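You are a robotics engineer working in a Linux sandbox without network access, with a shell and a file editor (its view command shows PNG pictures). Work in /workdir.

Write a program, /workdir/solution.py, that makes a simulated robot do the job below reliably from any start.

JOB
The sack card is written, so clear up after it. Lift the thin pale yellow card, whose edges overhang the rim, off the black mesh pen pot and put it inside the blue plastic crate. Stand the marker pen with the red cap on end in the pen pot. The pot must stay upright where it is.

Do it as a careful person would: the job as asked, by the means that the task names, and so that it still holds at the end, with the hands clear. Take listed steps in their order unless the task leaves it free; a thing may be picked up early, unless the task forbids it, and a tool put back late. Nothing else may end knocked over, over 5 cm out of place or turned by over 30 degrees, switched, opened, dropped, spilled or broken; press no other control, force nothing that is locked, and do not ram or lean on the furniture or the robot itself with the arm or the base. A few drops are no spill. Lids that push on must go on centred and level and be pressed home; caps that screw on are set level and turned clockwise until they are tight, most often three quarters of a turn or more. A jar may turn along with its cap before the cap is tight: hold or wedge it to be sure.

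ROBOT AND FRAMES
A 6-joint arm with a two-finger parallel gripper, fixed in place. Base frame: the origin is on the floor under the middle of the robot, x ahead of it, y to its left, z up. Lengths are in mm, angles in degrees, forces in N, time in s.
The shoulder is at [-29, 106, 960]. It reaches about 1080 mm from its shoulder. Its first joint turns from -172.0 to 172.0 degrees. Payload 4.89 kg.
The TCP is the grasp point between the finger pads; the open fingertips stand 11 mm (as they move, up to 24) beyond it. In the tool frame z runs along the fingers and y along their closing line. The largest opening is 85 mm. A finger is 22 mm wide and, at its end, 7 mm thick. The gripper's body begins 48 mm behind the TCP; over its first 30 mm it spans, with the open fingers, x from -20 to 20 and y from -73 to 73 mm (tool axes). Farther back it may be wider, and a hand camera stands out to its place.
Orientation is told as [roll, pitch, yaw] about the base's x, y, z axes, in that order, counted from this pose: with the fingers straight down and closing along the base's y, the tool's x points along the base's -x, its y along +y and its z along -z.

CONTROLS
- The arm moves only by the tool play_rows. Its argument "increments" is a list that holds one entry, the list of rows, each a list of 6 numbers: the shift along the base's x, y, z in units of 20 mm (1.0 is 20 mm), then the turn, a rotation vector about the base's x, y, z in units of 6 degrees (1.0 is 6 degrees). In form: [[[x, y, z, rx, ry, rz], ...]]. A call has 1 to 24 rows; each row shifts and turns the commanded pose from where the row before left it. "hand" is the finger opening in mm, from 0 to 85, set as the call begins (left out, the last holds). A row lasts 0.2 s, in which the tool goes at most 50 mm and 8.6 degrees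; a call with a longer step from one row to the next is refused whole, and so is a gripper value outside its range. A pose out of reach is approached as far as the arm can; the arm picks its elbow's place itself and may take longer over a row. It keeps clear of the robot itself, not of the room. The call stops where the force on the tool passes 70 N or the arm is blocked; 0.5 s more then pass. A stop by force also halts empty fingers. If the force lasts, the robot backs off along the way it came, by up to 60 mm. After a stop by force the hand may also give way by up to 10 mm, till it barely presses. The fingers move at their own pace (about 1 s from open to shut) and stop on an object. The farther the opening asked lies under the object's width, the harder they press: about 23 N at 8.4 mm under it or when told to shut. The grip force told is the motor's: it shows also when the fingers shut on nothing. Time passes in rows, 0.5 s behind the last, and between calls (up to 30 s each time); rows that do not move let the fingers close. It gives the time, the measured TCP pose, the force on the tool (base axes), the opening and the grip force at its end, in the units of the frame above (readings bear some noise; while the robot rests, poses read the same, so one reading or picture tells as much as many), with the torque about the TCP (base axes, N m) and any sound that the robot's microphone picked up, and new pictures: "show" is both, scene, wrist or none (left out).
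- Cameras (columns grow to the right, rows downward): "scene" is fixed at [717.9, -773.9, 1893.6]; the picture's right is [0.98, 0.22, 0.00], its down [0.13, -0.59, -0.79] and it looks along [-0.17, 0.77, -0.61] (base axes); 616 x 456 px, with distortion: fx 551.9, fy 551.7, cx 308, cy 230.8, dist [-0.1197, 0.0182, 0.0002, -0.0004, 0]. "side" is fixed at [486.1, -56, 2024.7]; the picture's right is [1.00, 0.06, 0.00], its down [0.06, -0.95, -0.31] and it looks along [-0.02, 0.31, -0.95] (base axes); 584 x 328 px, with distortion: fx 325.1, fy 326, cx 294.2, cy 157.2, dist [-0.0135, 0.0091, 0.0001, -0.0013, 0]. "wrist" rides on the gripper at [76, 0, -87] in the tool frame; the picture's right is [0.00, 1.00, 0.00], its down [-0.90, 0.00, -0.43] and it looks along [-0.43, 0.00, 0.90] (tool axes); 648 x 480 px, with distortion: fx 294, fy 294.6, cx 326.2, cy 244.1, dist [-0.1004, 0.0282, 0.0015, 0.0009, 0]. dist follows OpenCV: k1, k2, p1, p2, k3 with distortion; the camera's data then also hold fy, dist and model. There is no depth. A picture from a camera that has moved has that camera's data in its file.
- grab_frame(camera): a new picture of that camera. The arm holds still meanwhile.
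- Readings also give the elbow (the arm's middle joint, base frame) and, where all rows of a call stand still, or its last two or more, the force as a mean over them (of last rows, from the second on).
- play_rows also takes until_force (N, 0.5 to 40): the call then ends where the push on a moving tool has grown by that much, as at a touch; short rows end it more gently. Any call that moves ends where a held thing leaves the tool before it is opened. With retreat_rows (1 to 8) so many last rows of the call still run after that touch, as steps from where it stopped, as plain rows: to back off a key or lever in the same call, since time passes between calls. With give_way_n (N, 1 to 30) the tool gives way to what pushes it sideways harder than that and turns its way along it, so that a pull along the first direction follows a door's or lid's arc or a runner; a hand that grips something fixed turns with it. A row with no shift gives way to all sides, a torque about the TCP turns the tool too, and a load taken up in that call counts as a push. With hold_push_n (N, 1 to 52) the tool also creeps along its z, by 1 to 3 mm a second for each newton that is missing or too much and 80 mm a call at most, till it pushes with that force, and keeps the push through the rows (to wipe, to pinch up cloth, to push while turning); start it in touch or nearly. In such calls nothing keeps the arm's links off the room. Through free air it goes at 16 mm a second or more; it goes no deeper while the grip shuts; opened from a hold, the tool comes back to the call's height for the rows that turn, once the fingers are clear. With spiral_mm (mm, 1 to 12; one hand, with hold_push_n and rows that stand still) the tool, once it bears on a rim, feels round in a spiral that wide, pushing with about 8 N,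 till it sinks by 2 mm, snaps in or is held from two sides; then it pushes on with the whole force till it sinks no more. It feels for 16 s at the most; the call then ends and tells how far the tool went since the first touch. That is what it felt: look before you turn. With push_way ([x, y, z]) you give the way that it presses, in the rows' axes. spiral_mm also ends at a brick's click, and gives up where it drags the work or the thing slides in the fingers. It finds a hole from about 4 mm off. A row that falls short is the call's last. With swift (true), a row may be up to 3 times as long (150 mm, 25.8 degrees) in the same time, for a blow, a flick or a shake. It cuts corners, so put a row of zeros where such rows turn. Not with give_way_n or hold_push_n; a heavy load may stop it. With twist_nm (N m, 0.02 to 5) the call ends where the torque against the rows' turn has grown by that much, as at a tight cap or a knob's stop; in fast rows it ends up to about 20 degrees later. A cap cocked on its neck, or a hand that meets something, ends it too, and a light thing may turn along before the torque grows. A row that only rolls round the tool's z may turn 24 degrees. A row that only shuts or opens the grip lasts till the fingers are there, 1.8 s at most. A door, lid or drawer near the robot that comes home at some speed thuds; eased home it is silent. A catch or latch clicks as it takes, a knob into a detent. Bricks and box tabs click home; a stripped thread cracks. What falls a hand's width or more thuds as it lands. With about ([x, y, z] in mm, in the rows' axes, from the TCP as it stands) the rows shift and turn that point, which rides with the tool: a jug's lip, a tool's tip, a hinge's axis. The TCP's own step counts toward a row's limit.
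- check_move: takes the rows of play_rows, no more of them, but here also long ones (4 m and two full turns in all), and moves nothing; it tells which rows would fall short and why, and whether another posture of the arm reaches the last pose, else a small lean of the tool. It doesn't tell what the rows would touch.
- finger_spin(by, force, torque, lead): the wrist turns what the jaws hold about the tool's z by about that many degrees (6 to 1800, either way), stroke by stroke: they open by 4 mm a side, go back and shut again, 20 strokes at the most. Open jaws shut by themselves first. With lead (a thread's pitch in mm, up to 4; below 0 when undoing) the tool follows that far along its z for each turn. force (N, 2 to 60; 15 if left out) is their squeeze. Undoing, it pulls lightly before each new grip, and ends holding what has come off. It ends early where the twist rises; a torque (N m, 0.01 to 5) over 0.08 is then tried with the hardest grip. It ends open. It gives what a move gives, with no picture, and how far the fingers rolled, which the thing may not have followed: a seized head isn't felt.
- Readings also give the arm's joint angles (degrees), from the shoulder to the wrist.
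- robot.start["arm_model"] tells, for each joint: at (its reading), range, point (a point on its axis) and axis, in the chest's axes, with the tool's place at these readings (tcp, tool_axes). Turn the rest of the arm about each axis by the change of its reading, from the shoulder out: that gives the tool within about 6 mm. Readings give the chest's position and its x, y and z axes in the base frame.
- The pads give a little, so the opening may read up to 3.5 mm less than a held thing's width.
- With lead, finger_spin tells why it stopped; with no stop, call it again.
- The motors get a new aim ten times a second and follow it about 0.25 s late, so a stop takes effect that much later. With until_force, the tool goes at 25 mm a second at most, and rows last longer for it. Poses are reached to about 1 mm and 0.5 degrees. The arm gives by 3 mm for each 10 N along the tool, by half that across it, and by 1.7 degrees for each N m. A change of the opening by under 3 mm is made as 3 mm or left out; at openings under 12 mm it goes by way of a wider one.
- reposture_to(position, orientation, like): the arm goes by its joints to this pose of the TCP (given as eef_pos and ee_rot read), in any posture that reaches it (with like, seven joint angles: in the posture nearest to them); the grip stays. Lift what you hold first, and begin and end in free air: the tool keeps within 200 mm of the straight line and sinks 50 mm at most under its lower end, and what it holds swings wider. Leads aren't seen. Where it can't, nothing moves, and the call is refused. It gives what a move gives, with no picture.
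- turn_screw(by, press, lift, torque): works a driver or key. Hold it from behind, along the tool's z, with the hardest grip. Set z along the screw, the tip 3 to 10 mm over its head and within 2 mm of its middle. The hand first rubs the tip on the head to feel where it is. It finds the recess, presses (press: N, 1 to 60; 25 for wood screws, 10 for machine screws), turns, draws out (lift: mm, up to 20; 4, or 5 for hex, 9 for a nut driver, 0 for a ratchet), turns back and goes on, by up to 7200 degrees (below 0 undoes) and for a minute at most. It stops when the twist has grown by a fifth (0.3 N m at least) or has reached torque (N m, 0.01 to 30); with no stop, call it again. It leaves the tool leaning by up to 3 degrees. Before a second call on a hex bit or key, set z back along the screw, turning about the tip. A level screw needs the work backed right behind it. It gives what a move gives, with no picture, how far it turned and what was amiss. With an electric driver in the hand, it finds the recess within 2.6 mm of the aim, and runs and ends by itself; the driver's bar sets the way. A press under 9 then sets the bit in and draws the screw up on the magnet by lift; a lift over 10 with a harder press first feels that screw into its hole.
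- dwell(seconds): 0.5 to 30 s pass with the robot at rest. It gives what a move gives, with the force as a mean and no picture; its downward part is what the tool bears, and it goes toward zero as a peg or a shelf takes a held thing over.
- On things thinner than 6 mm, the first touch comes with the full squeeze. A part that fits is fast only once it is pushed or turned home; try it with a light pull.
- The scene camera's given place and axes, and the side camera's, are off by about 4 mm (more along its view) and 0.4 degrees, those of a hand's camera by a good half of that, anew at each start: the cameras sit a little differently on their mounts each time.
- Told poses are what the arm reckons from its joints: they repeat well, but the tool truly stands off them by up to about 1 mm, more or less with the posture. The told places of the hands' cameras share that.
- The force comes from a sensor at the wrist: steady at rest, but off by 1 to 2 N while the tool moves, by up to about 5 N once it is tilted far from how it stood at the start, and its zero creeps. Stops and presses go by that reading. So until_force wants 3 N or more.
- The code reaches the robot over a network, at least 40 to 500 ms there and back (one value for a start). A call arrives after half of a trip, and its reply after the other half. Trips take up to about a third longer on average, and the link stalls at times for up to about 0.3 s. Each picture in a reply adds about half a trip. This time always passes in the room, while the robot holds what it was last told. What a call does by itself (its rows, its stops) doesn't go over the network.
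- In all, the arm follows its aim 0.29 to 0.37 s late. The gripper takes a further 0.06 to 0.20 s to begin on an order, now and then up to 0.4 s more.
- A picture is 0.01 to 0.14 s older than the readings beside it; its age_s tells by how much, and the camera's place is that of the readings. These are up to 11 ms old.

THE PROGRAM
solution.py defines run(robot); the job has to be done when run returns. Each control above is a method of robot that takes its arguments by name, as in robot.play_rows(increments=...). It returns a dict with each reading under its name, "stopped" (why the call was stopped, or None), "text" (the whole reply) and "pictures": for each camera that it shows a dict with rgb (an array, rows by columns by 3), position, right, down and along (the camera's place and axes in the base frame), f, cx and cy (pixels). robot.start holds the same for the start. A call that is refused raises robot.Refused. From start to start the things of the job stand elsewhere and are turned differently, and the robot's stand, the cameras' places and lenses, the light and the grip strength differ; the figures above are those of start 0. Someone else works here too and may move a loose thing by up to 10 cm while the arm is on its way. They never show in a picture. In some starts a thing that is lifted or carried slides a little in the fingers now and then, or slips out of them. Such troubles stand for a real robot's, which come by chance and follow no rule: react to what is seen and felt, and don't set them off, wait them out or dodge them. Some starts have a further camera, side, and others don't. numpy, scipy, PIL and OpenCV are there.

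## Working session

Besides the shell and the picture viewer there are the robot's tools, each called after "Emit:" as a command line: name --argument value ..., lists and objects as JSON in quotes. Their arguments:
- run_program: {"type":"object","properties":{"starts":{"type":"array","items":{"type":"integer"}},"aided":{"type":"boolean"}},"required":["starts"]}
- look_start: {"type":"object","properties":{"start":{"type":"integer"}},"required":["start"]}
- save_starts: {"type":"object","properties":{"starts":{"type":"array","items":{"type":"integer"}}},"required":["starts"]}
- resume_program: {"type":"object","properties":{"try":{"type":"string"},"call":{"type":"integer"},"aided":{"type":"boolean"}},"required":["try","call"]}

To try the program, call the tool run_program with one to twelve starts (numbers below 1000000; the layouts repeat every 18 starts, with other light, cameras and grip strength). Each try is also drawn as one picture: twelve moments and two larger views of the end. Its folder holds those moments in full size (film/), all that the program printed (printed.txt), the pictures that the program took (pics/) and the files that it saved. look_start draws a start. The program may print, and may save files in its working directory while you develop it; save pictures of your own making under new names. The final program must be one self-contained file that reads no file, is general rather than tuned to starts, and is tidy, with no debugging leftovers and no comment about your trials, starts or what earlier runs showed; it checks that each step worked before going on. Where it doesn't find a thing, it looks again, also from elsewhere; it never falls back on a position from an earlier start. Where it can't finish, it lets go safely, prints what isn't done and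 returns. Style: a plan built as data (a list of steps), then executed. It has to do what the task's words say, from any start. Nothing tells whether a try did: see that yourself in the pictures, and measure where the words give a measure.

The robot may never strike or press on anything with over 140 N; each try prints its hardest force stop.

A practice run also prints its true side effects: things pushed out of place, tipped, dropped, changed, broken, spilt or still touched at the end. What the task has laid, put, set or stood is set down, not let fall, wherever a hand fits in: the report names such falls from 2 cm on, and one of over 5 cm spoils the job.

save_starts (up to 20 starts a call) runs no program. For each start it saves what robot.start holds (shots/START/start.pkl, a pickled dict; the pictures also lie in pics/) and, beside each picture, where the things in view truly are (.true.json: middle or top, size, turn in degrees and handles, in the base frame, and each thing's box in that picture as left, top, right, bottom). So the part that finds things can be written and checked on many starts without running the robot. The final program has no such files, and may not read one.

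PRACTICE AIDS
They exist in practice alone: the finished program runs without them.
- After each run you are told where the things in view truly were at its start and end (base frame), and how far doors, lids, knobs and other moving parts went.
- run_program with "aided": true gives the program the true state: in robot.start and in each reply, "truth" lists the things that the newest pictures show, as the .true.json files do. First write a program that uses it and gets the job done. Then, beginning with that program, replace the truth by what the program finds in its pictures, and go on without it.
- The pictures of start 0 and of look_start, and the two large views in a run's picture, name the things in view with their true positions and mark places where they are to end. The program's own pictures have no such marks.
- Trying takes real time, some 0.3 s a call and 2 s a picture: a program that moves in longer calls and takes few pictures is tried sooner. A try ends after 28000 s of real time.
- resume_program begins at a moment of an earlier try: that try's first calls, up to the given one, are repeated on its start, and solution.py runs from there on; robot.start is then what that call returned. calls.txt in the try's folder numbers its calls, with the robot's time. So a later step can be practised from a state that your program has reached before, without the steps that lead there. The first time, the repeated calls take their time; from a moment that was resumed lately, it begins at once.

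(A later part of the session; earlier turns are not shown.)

View /tmp/m_scene0.png

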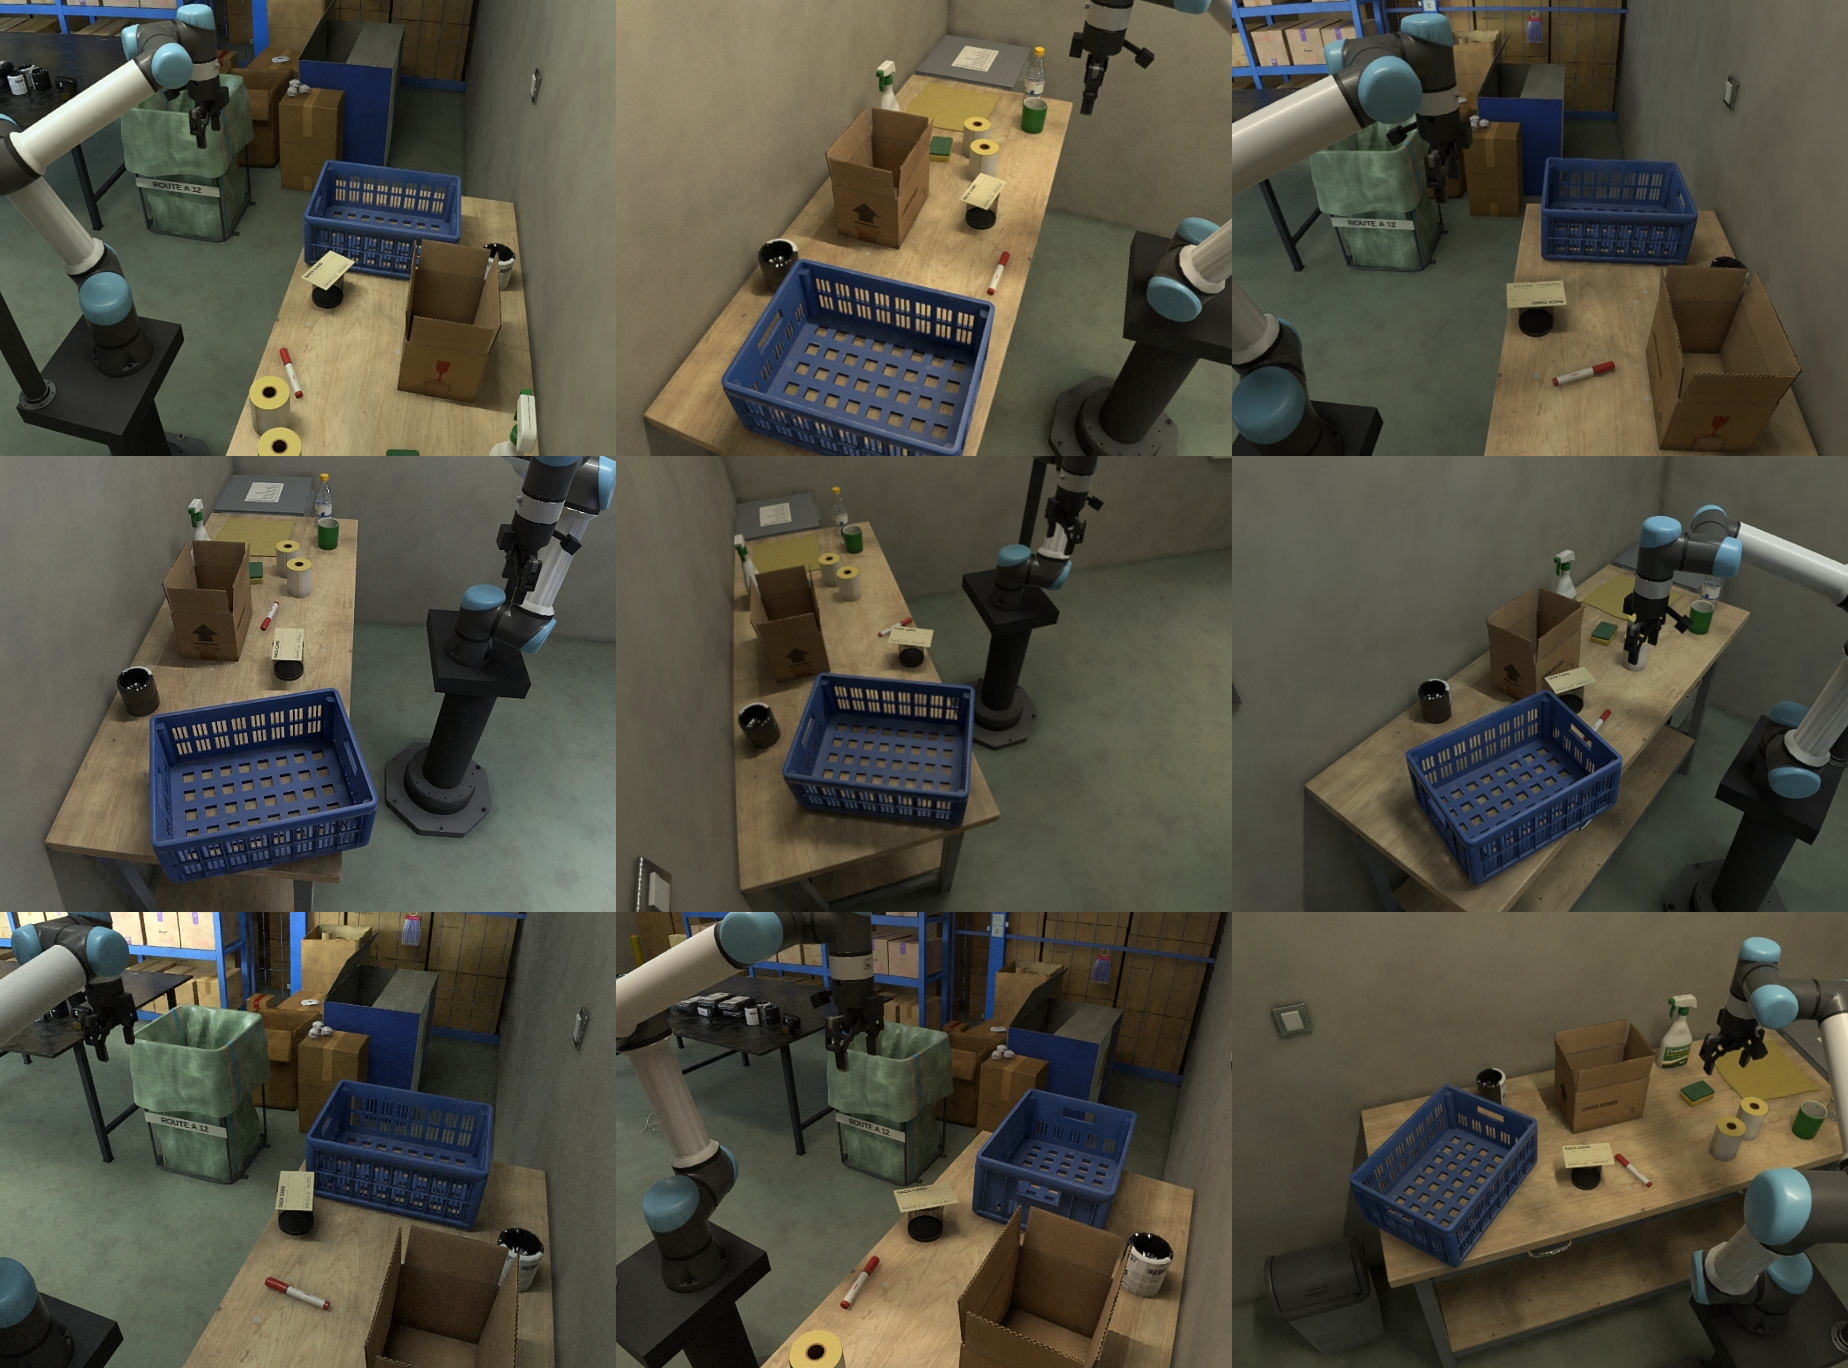

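View /tmp/m_scene1.png

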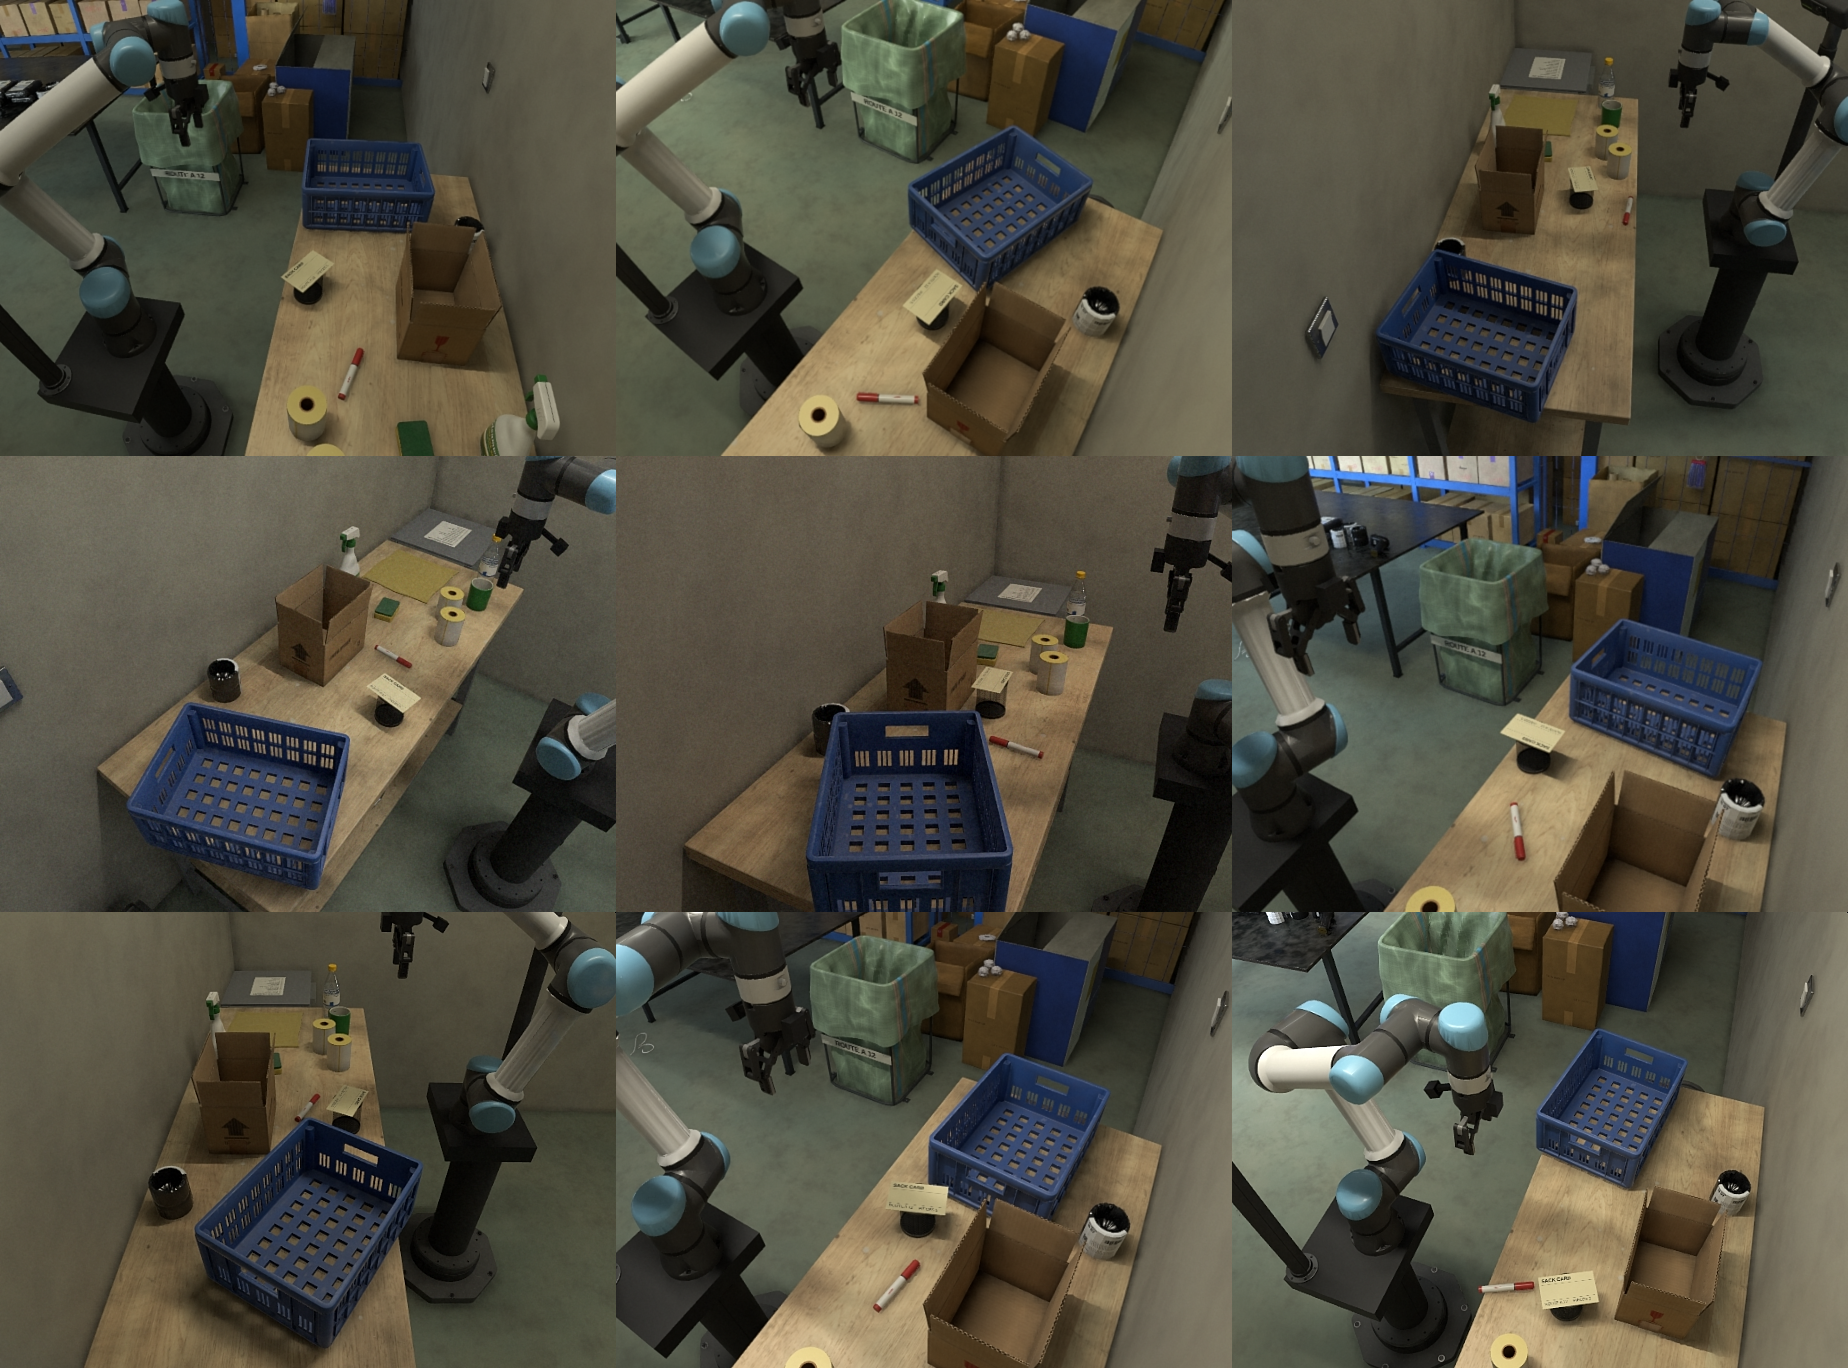

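View /tmp/m_side0.png

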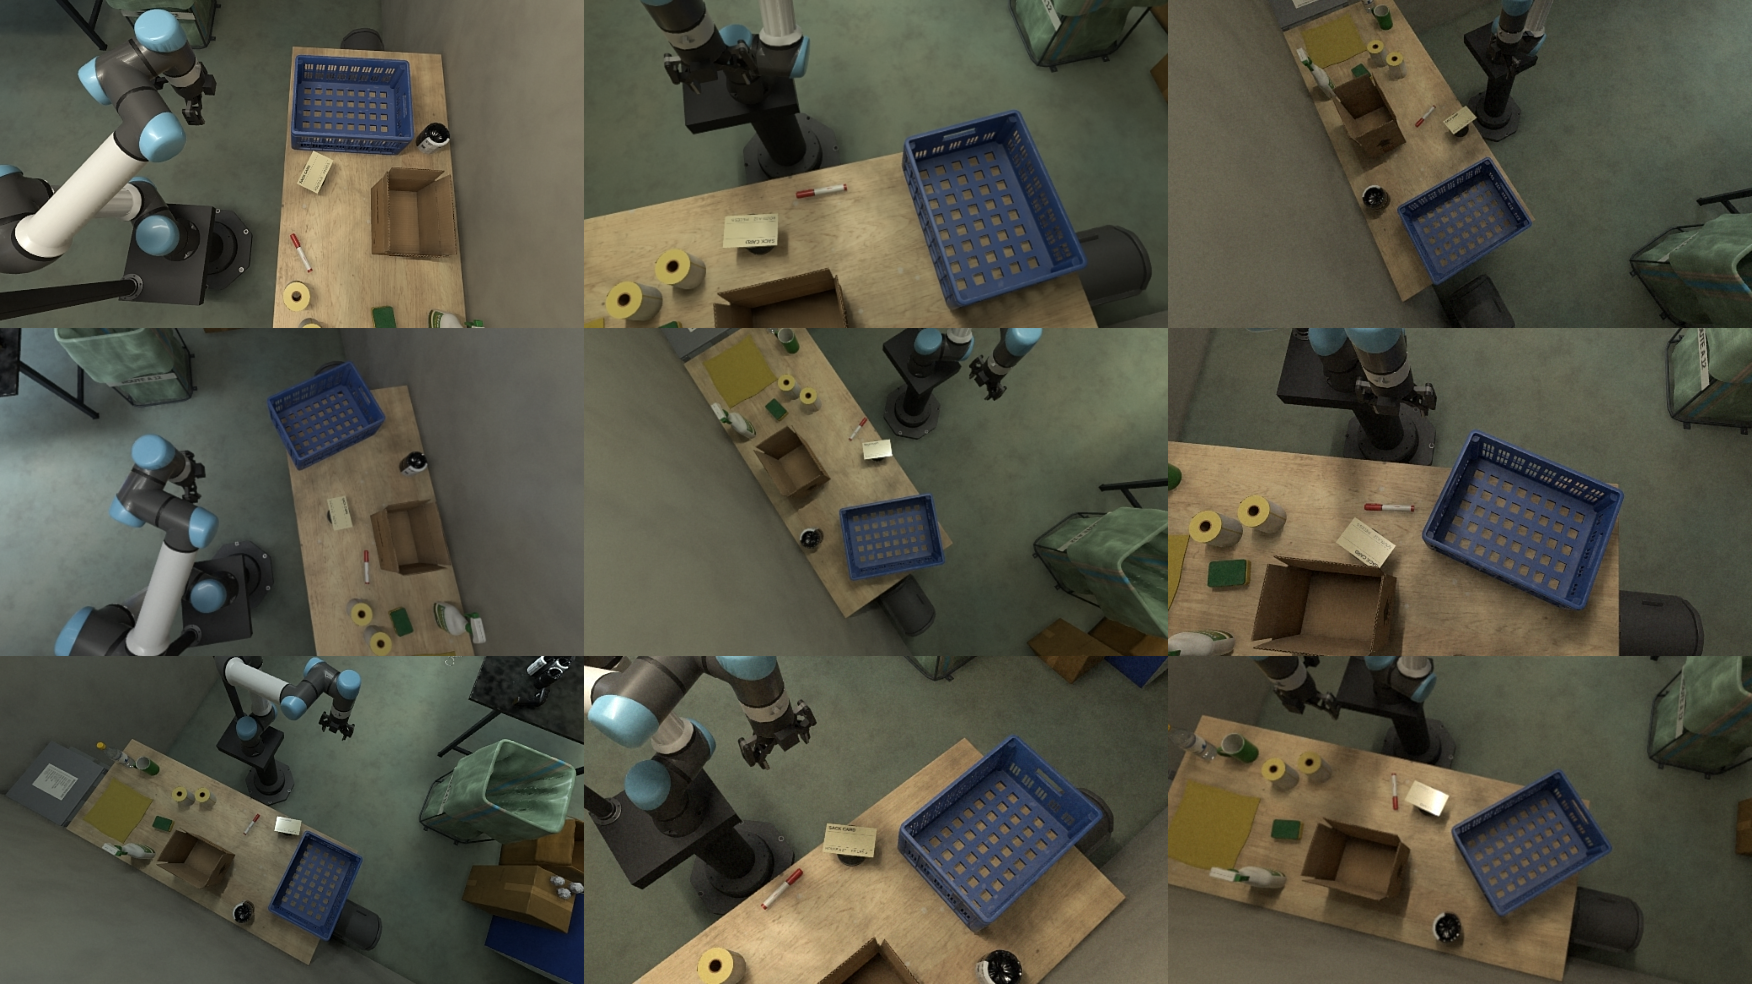

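View /tmp/m_side1.png

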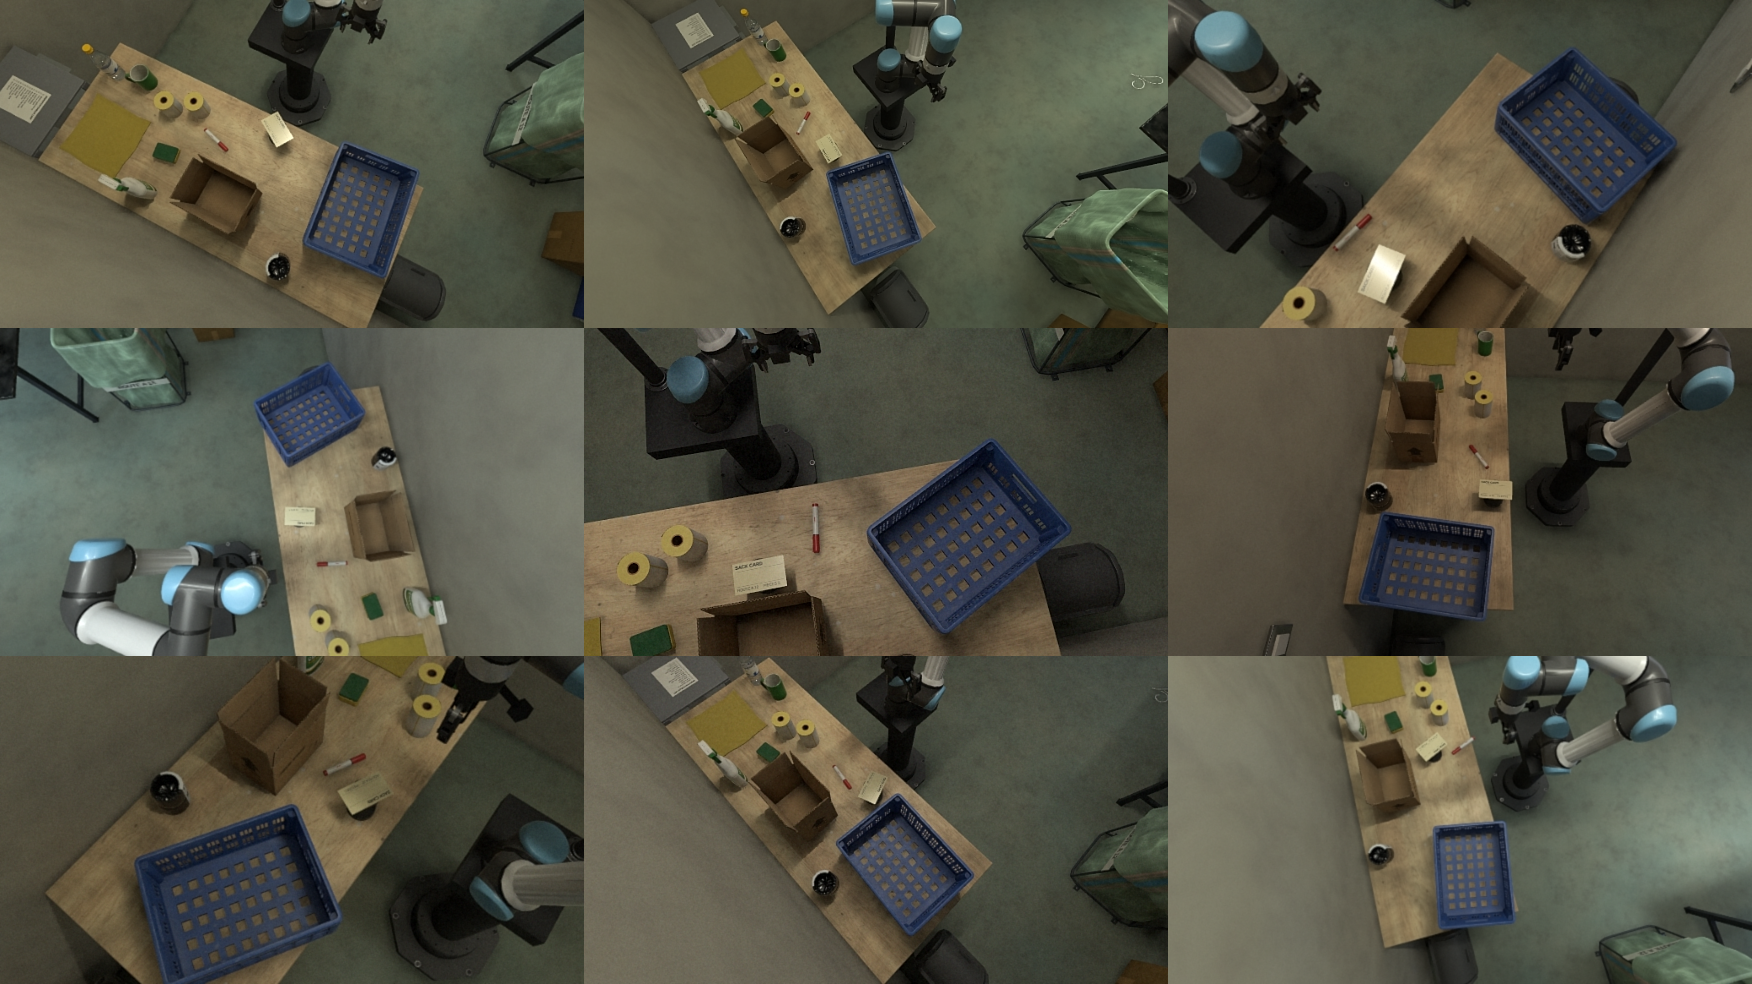

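View /tmp/m_wrist0.png

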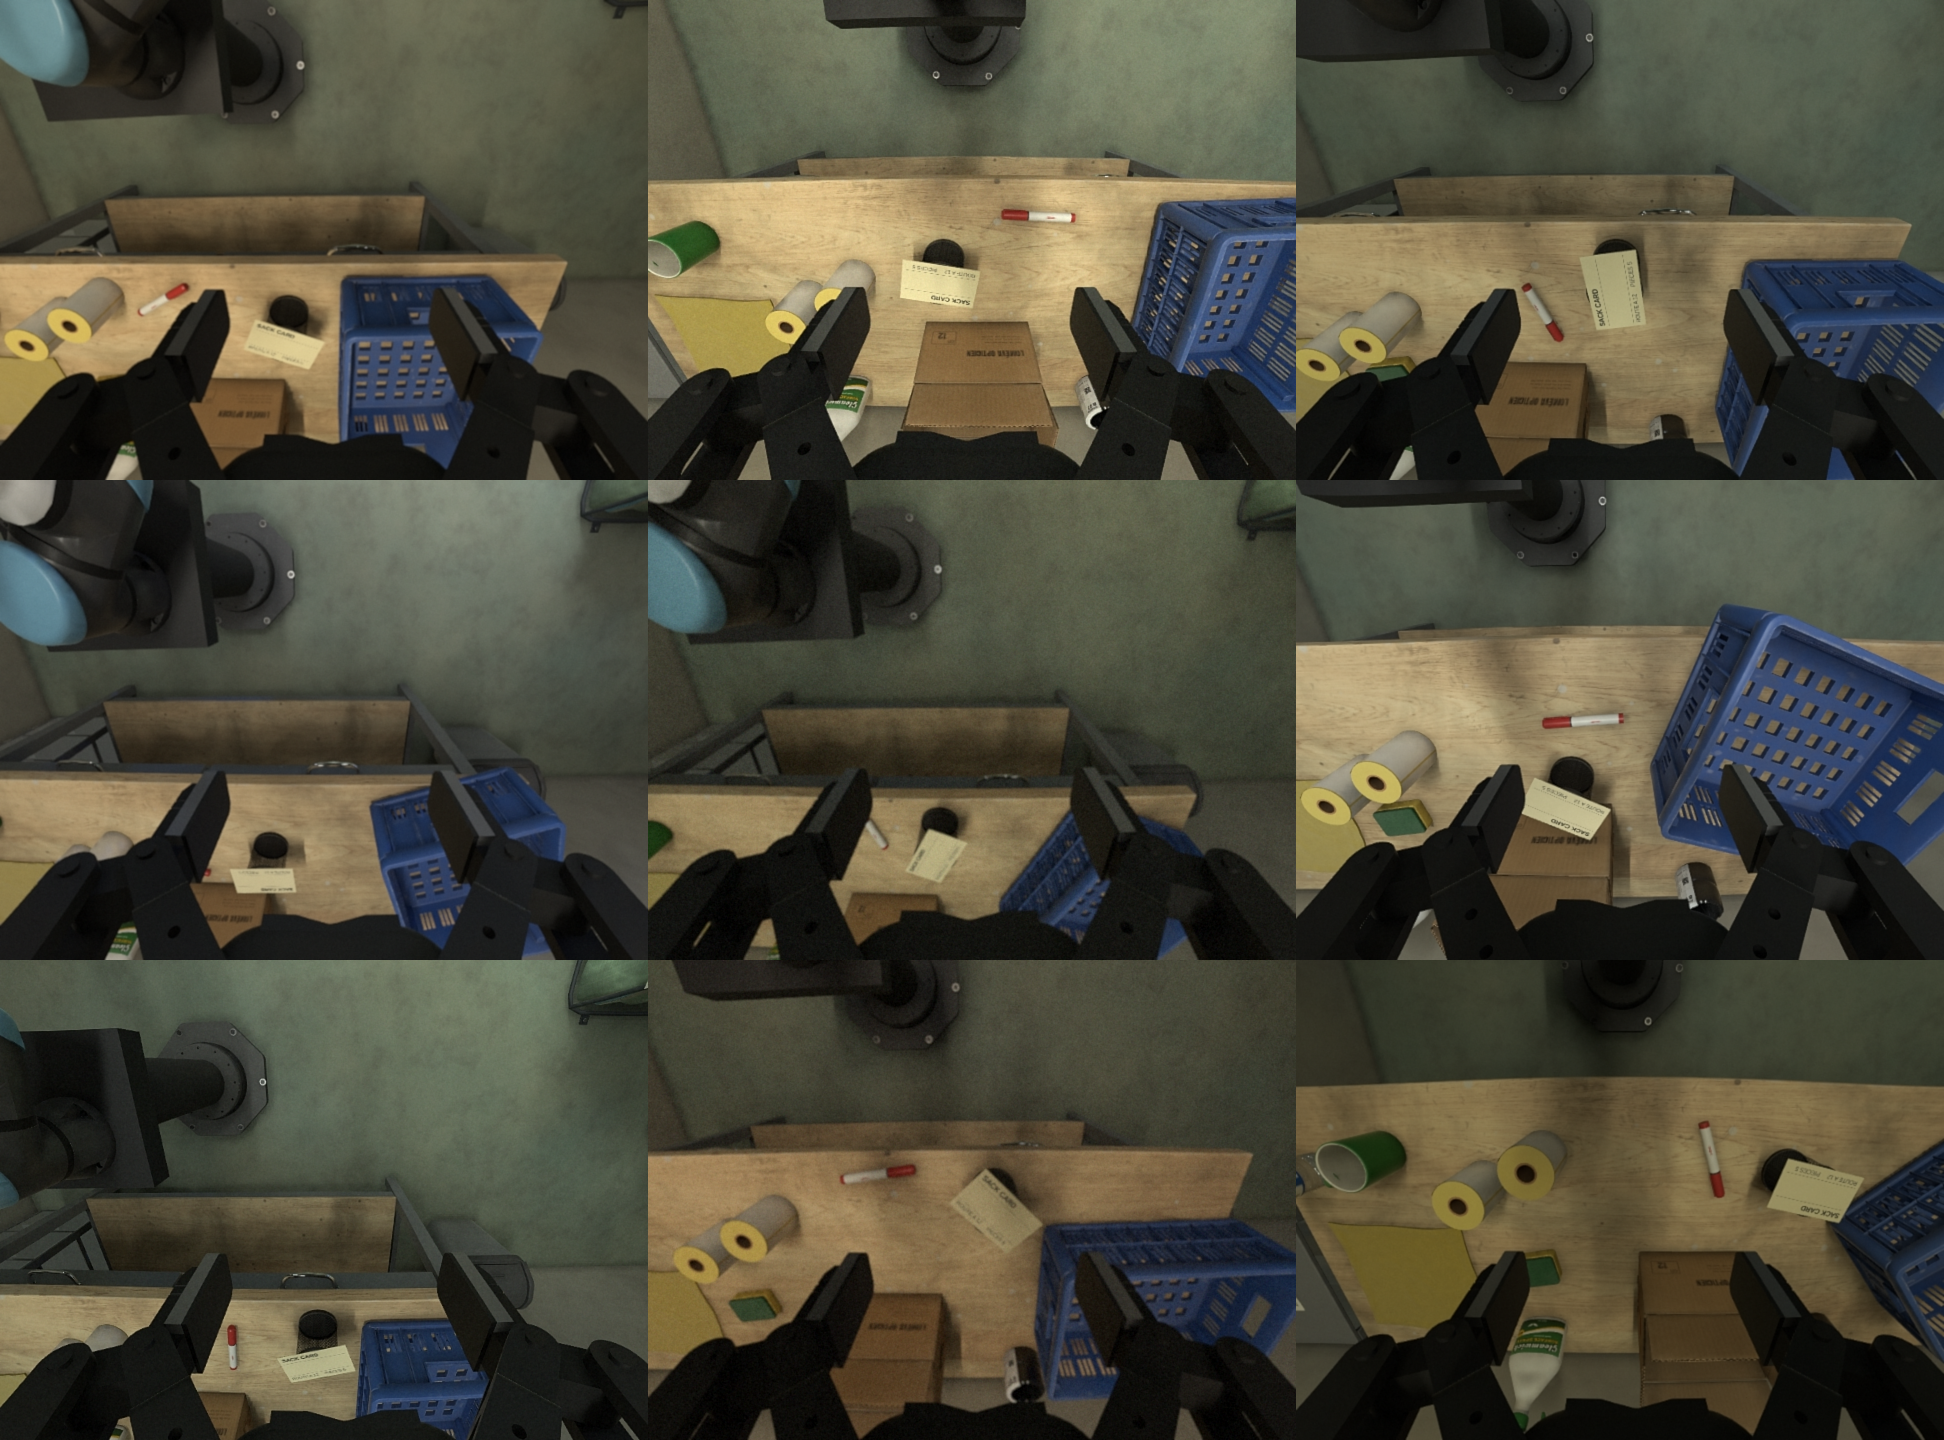

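```bash
mkdir -p /workdir/dev; cd /workdir/dev; cat > kin0.py <<'EOF'
import numpy as np, time, pickle
from scipy.spatial.transform import Rotation as Rot
UP=np.array([0,0,1.])
R0=np.diag([-1.,1,-1])
def rot_of(rpy): return Rot.from_euler('xyz',rpy,degrees=True).as_matrix()@R0
def rpy_of(R): return Rot.from_matrix(R@R0).as_euler('xyz',degrees=True)
B=np.array([60,0,960.])
LIM=np.array([[-170,170],[-95,112],[2,164],[-66,273],[-170,170],[-175,175.]])
def fk(q):
    q=np.radians(q)
    r=np.array([np.cos(q[0]),np.sin(q[0]),0]);a=np.cross(UP,r)
    u=np.sin(q[1])*r+np.cos(q[1])*UP;f=np.sin(q[1]+q[2])*r+np.cos(q[1]+q[2])*UP
    th=q[1]+q[2]-q[3]
    w=np.cos(th)*r-np.sin(th)*UP;n=-(np.sin(th)*r+np.cos(th)*UP)
    z=n*np.sin(q[4])+a*np.cos(q[4]);x0=-w;y0=np.cross(z,x0)
    x=np.cos(q[5])*x0+np.sin(q[5])*y0
    p=B+425*u+392*f+134*a+100*w+242*z
    return p,np.c_[x,np.cross(z,x),z]
def ik(p,R,br):
    z=R[:,2];W=p-242*z-B
    rho=np.hypot(W[0],W[1])
    if rho<135: return None
    q1=np.arctan2(W[1],W[0])-np.arcsin(134/rho)
    r=np.array([np.cos(q1),np.sin(q1),0]);a=np.cross(UP,r)
    q5=br*np.arccos(np.clip(z@a,-1,1))
    n=(z-a*np.cos(q5))/np.sin(q5);th=np.arctan2(-n@r,-n[2])
    w=np.cos(th)*r-np.sin(th)*UP
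    P=W-100*w;pr,pz=P@r,P[2]
    c=(pr*pr+pz*pz-425**2-392**2)/(2*425*392)
    if abs(c)>1: return None
    q3=np.arccos(c);q2=np.arctan2(pr,pz)-np.arctan2(392*np.sin(q3),425+392*c)
    q4=(np.degrees(q2+q3-th)+76.5)%360-76.5
    q6=np.arctan2(R[:,0]@np.cross(z,-w),R[:,0]@-w)
    q=np.degrees([q1,q2,q3,0,q5,q6]);q[3]=q4
    return q
def six(j): return np.array(j)[[0,1,3,4,5,6]]
def seven(q): return [float(v) for v in np.insert(q,2,0)]
def tool(az,tilt,roll):
    """z points along azimuth az, tilt below level; roll 0: camera on top, closing level"""
    a,t,r=np.radians([az,tilt,roll])
    z=np.array([np.cos(a)*np.cos(t),np.sin(a)*np.cos(t),-np.sin(t)])
    x0=np.array([np.cos(a)*np.sin(t),np.sin(a)*np.sin(t),np.cos(t)]);y0=np.cross(z,x0)
    x=np.cos(r)*x0+np.sin(r)*y0
    return np.c_[x,np.cross(z,x),z]
EOF
python3 - <<'EOF'
from kin0 import *
np.set_printoptions(precision=2,suppress=True)
for s in [0,1,6,17]:
    d=pickle.load(open(f'../shots/{s}/start.pkl','rb'))
    q=six(d['arm_model']['at']);p,R=fk(q)
    print(p-d['eef_pos'],rpy_of(R)-d['ee_rot'],ik(p,R,1)-q, ik(p,R,-1))
# card approach options for start 0
c=np.array([538,237,978.])
for az in range(-90,121,30):
  for t in [5,15]:
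    R=tool(az,t,90);p=c-70*R[:,2]*[1,1,0]
    print(az,t,ik(p,R,1),ik(p,R,-1))
EOF
```

```text
[ 0.16 -0.01  0.15] [-0.01 -0.03  0.04] [ 0.  0. -0.  0.  0.  0.] [  39.85    8.49   60.97  249.54  -89.95 -139.99]
[-0.05  0.14 -0.07] [ 0.03 -0.01  0.01] [-0. -0.  0.  0.  0. -0.] [-17.11   6.06  58.87 244.93 -89.97 162.98]
[-0.09 -0.14 -0.03] [0. 0. 0.] [ 0. -0.  0.  0.  0.  0.] [  77.77   26.63   41.95  248.58  -90.   -102.23]
[0.06 0.09 0.08] [0.02 0.01 0.01] [ 0.  0.  0. -0.  0. -0.] [-11.62   5.15  62.49 247.72 -89.96 168.37]
-90 5 [ 38.27  51.04  58.19  27.27 141.45  83.7 ] [  38.27   69.31   53.09  220.44 -141.45  -96.3 ]
-90 15 [ 37.67  44.48  65.05  43.2  139.87  71.47] [  37.67   68.05   47.61  229.34 -139.87 -108.53]
-60 5 [ 44.59  32.81  91.97  53.94 164.59  71.49] [  44.59   56.47   81.27  246.89 -164.59 -108.51]
-60 15 [ 43.69  26.63  99.85  85.03 159.8   43.26] [  43.69   53.81   73.3   265.66 -159.8  -136.74]
-30 5 [ 44.43  41.26 122.05 235.25 163.67 -72.63] [  44.43   22.23  109.17   23.34 -163.67  107.37]
-30 15 [ 43.21  29.33 128.58 205.06 157.63 -49.38] [  43.21   24.5   101.94   -6.41 -157.63  130.62]
0 5 [ 27.28  38.82 143.96 267.16 117.17 -87.43] [  27.28   -0.09  137.02   41.31 -117.17   92.57]
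0 15 [ 26.35  28.   146.84 248.19 115.38 -82.7 ] [  26.35   -1.5   130.82   22.68 -115.38   97.3 ]
30 5 [-15.36  42.57 155.27 280.74  44.86 -95.04] [-15.36 -11.39 146.62  38.13 -44.86  84.96]
30 15 [ -13.32   27.57  158.29  255.63   48.49 -103.72] [-13.32 -11.14 139.36  18.   -48.49  76.28]
60 5 [-30.11  11.25 152.1  162.1    5.   178.74] [-30.11  27.82 122.04 -31.4   -5.    -1.26]
60 15 [ -28.29    4.35  150.28  160.99   15.09 -173.42] [-28.29  21.05 120.02 -32.58 -15.09   6.58]
90 5 [-24.86  20.84 110.75  53.34  25.33 100.65] [-24.86  46.69 106.66 255.1  -25.33 -79.35]
90 15 [-23.8   14.23 115.02  72.83  27.9  120.41] [-23.8   42.47 101.3  267.35 -27.9  -59.59]
120 5 [-15.11  38.81  80.66  36.51  45.32  94.96] [-15.11  58.28  78.06 233.38 -45.32 -85.04]
120 15 [-14.48  33.06  84.62  48.61  46.44 104.76] [-14.48  55.62  74.52 241.07 -46.44 -75.24]
```

```bash
cd /workdir/dev; cat > mot0.py <<'EOF'
class Arm:
    def __init__(s,robot): s.r=robot; s.st=robot.start; s.truth={}; s.note(robot.start)
    def note(s,st):
        s.st=st
        for t in st.get('truth') or []:
            if 'size' in t: s.truth[t['name']]=t
    @property
    def p(s): return np.array(s.st['eef_pos'],float)
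    @property
    def R(s): return rot_of(s.st['ee_rot'])
    @property
    def q(s): return six(s.st['joint angles'])
    def play(s,poses,show=None,**kw):
        p,R=s.p,s.R; rows=[]
        for P,Q in poses:
            rows.append([float(v) for v in np.r_[(P-p)/20,Rot.from_matrix(Q@R.T).as_rotvec(degrees=True)/6]]);p,R=P,Q
        for i in range(0,len(rows),24):
            k=dict(kw)
            if show and i+24>=len(rows): k['show']=show
            s.note(s.r.play_rows(increments=[rows[i:i+24]],**k))
            if s.st['stopped']: print('STOP',s.st['text']);break
        return s.st
    def line(s,P,Q=None,mm=35,deg=6,**kw):
        p,R=s.p,s.R;Q=R if Q is None else Q;P=np.array(P,float)
        v=Rot.from_matrix(Q@R.T).as_rotvec()
        n=max(1,int(np.ceil(max(np.linalg.norm(P-p)/mm,np.degrees(np.linalg.norm(v))/deg))))
        return s.play([(p+(P-p)*k/n,Rot.from_rotvec(v*k/n).as_matrix()@R) for k in range(1,n+1)],**kw)
    def joints(s,q,mm=35,deg=6,**kw):
        q0=s.q;n=1
        while True:
            ps=[fk(q0+(q-q0)*k/n) for k in range(n+1)]
            if all(np.linalg.norm(a[0]-b[0])<mm and np.degrees(Rot.from_matrix(a[1]@b[1].T).magnitude())<deg for a,b in zip(ps,ps[1:])):break
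            n+=1
        return s.play(ps[1:],**kw)
    def hand(s,w,n=2,**kw):
        s.note(s.r.play_rows(increments=[[[0]*6]*n],hand=w,**kw));return s.st
CAM=np.array([76,0,-87.])
def view_pose(c,az,lean):
    R=tool(az,90-lean,180)
    return np.array(c,float)-R@CAM,R
EOF
cat > exp1.py <<'EOF'
def run(robot):
    A=Arm(robot);print(str(robot.start.get('truth'))[:300])
    out=[]
    def view(name,c,az,lean):
        p,R=view_pose(c,az,lean);q=ik(p,R,1)
        if q is None: print('no ik',name);return
        st=A.joints(q,show='wrist')
        print(name,np.round(A.p-p,1),np.round(A.q-q,1),st['clock'])
        out.append((name,st['pictures']['wrist'],dict(A.truth),st['eef_pos'],st['ee_rot']))
    for y in [-130,0,130,260]: view('survey',[440,y,1470],0,10)
    c=np.array(A.truth['plastic crate']['centre']);az=np.degrees(np.arctan2(c[1],c[0]-60));d=np.array([np.cos(np.radians(az)),np.sin(np.radians(az)),0])
    for back in (230,330):
        view('crate',np.r_[c[:2]-d[:2]*max(back,np.hypot(c[0]-60,c[1])-560+back-230),1400],az,20)
    c=np.array(A.truth['sack card']['centre'])
    for dy in (60,-60): view('card',c+[-60,dy,270],0,0)
    c=np.array(A.truth['marker pen']['centre'])
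    view('marker',c+[-60,0,350],0,0)
    pickle.dump(out,open('views.pkl','wb'))
EOF
cat kin0.py mot0.py exp1.py > ../solution.py
```

```text
(no output)
```

Emit:
run_program --starts '[5]' --aided true

```text
start 5: the program ran to its end; ended at 21 s after 9 calls; force stops 0; side effects: none; picture: runs/002_start5/film.png
truly, at the start (base frame, mm): sack card middle [626.0, 191.0, 978.0], turned -119.0 degrees; plastic crate middle [529.0, 566.0, 965.0], turned 71.0 degrees; marker pen middle [511.0, 218.0, 889.0], turned -86.0 degrees; pen pot middle [626.0, 191.0, 929.0], turned -119.0 degrees; cardboard box front flap middle [692.0, 150.0, 1087.0], turned to 6.0 degrees (shut -90.0, open 60.0); cardboard box left flap middle [778.0, 267.0, 1083.0], turned to 7.0 degrees (shut -90.0, open 60.0)
truly, at the end (base frame, mm): sack card middle [626.0, 191.0, 978.0], turned -119.0 degrees; plastic crate middle [529.0, 566.0, 965.0], turned 71.0 degrees; marker pen middle [511.0, 218.0, 889.0], turned -86.0 degrees; pen pot middle [626.0, 191.0, 929.0], turned -119.0 degrees; cardboard box front flap middle [692.0, 150.0, 1087.0], turned to 6.0 degrees (shut -90.0, open 60.0); cardboard box left flap middle [778.0, 267.0, 1083.0], turned to 7.0 degrees (shut -90.0, open 60.0); cardboard box right flap middle [778.0, 34.0, 1083.0], turned to 5.0 degrees (shut -90.0, open 60.0); cardboard box middle [778.0, 150.0, 961.0], turned -90.0 degrees; cardboard box back flap middle [863.0, 150.0, 1088.0], turned to 4.0 degrees (shut -90.0, open 60.0); label roll middle [573.0, -100.0, 932.0], turned 0.0 degrees; left supplies bench drawer middle [565.0, 429.0, 759.0], slid to 0.0 (shut 0.0, open 385.0)
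truly, parts that move: cardboard box front flap turns from -90 (shut) to 60 (open) degrees: 6 at the start, 6 to 6 on the way, 6 at the end; cardboard box left flap turns from -90 (shut) to 60 (open) degrees: 7 at the start, 7 to 7 on the way, 7 at the end; cardboard box right flap turns from -90 (shut) to 60 (open) degrees: 5 at the start, 5 to 5 on the way, 5 at the end; cardboard box back flap turns from -90 (shut) to 60 (open) degrees: 4 at the start, 4 to 4 on the way, 4 at the end; left supplies bench drawer slides from 0 (shut) to 385 (open) mm: 0 at the start, 0 to 0 on the way, 0 at the end; spray bottle trigger turns from 0 (shut) to 20 (open) degrees: -0 at the start, -0 to -0 on the way, -0 at the end
[{'name': 'sack card', 'centre': [626.0, 191.0, 978.0], 'size': [127.0, 76.0, 0.0], 'yaw': -119.0, 'tilt': 0, 'foot_top_z': [978.0, 978.0]}, {'name': 'plastic crate', 'centre': [529.0, 566.0, 965.0], 'size': [400.0, 300.0, 170.0], 'yaw': 71.0, 'tilt': 0, 'foot_top_z': [880.0, 1050.0], 'handles': [[4
survey [-0.2  0.1 -0. ] [-0.1 -0.1  0.  -0.  -0.1  0.1] 4.0
survey [-0.1  0.5  0.3] [ 0.1  0.1 -0.1 -0.1  0.1 -0.2] 5.7
survey [ 0.4  0.2 -0.8] [-0.1 -0.   0.1  0.1 -0.1  0.1] 7.4
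survey [-0.6 -0.1  0.4] [ 0.   0.  -0.1 -0.2  0.1  0.2] 9.2
crate [-0.1 -0.   0.2] [-0.   0.1 -0.3 -0.3  0.  -0.2] 11.9
crate [ 0.3 -0.6 -0.5] [-0.2 -0.2  0.3  0.2 -0.4 -0.3] 13.5
card [-0.4 -0.2 -0.1] [ 0.1 -0.   0.1  0.1  0.2 -0. ] 16.7
card [ 0.4 -0.3  0.6] [-0.1  0.  -0.2 -0.2 -0.2  0.2] 18.4
marker [-0.4  0.3  0.1] [ 0.  -0.1  0.1  0.1  0.1 -0.1] 20.4
```

```bash
cd /workdir; ls runs/002_start5 runs/002_start5/pics; cat runs/002_start5/calls.txt | cut -c1-200; cat > dev/mont.py <<'EOF'
import sys,glob
from PIL import Image
def mont(ims,cols,out,scale=1.0):
    ims=[Image.open(i) if isinstance(i,str) else (Image.fromarray(i) if not isinstance(i,Image.Image) else i) for i in ims]
    ims=[i.resize((int(i.width*scale),int(i.height*scale)),Image.LANCZOS) for i in ims]
    W=max(i.width for i in ims);H=max(i.height for i in ims)
    M=Image.new('RGB',(W*cols,H*((len(ims)+cols-1)//cols)))
    for k,im in enumerate(ims): M.paste(im,((k%cols)*W,(k//cols)*H))
    M.save(out)
if __name__=='__main__':
    mont(sys.argv[3:],int(sys.argv[1]),'/tmp/m.png',float(sys.argv[2]))
EOF
python3 dev/mont.py 3 0.75 runs/002_start5/pics/00[1-9]*wrist.png
```

```text
runs/002_start5:
calls.txt
film
film.png
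pics
printed.txt
solution.py
views.pkl

runs/002_start5/pics:
000_scene.json
000_scene.png
000_side.json
000_side.png
000_wrist.json
000_wrist.png
001_wrist.json
001_wrist.png
002_wrist.json
002_wrist.png
004_wrist.json
004_wrist.png
005_wrist.json
005_wrist.png
006_wrist.json
006_wrist.png
008_wrist.json
008_wrist.png
009_wrist.json
009_wrist.png
010_wrist.json
010_wrist.png
012_wrist.json
012_wrist.png
1 4.0 s play_rows
2 5.7 s play_rows
3 7.4 s play_rows
4 9.2 s play_rows
5 11.9 s play_rows
6 13.5 s play_rows
7 16.7 s play_rows
8 18.4 s play_rows
9 20.4 s play_rows
```

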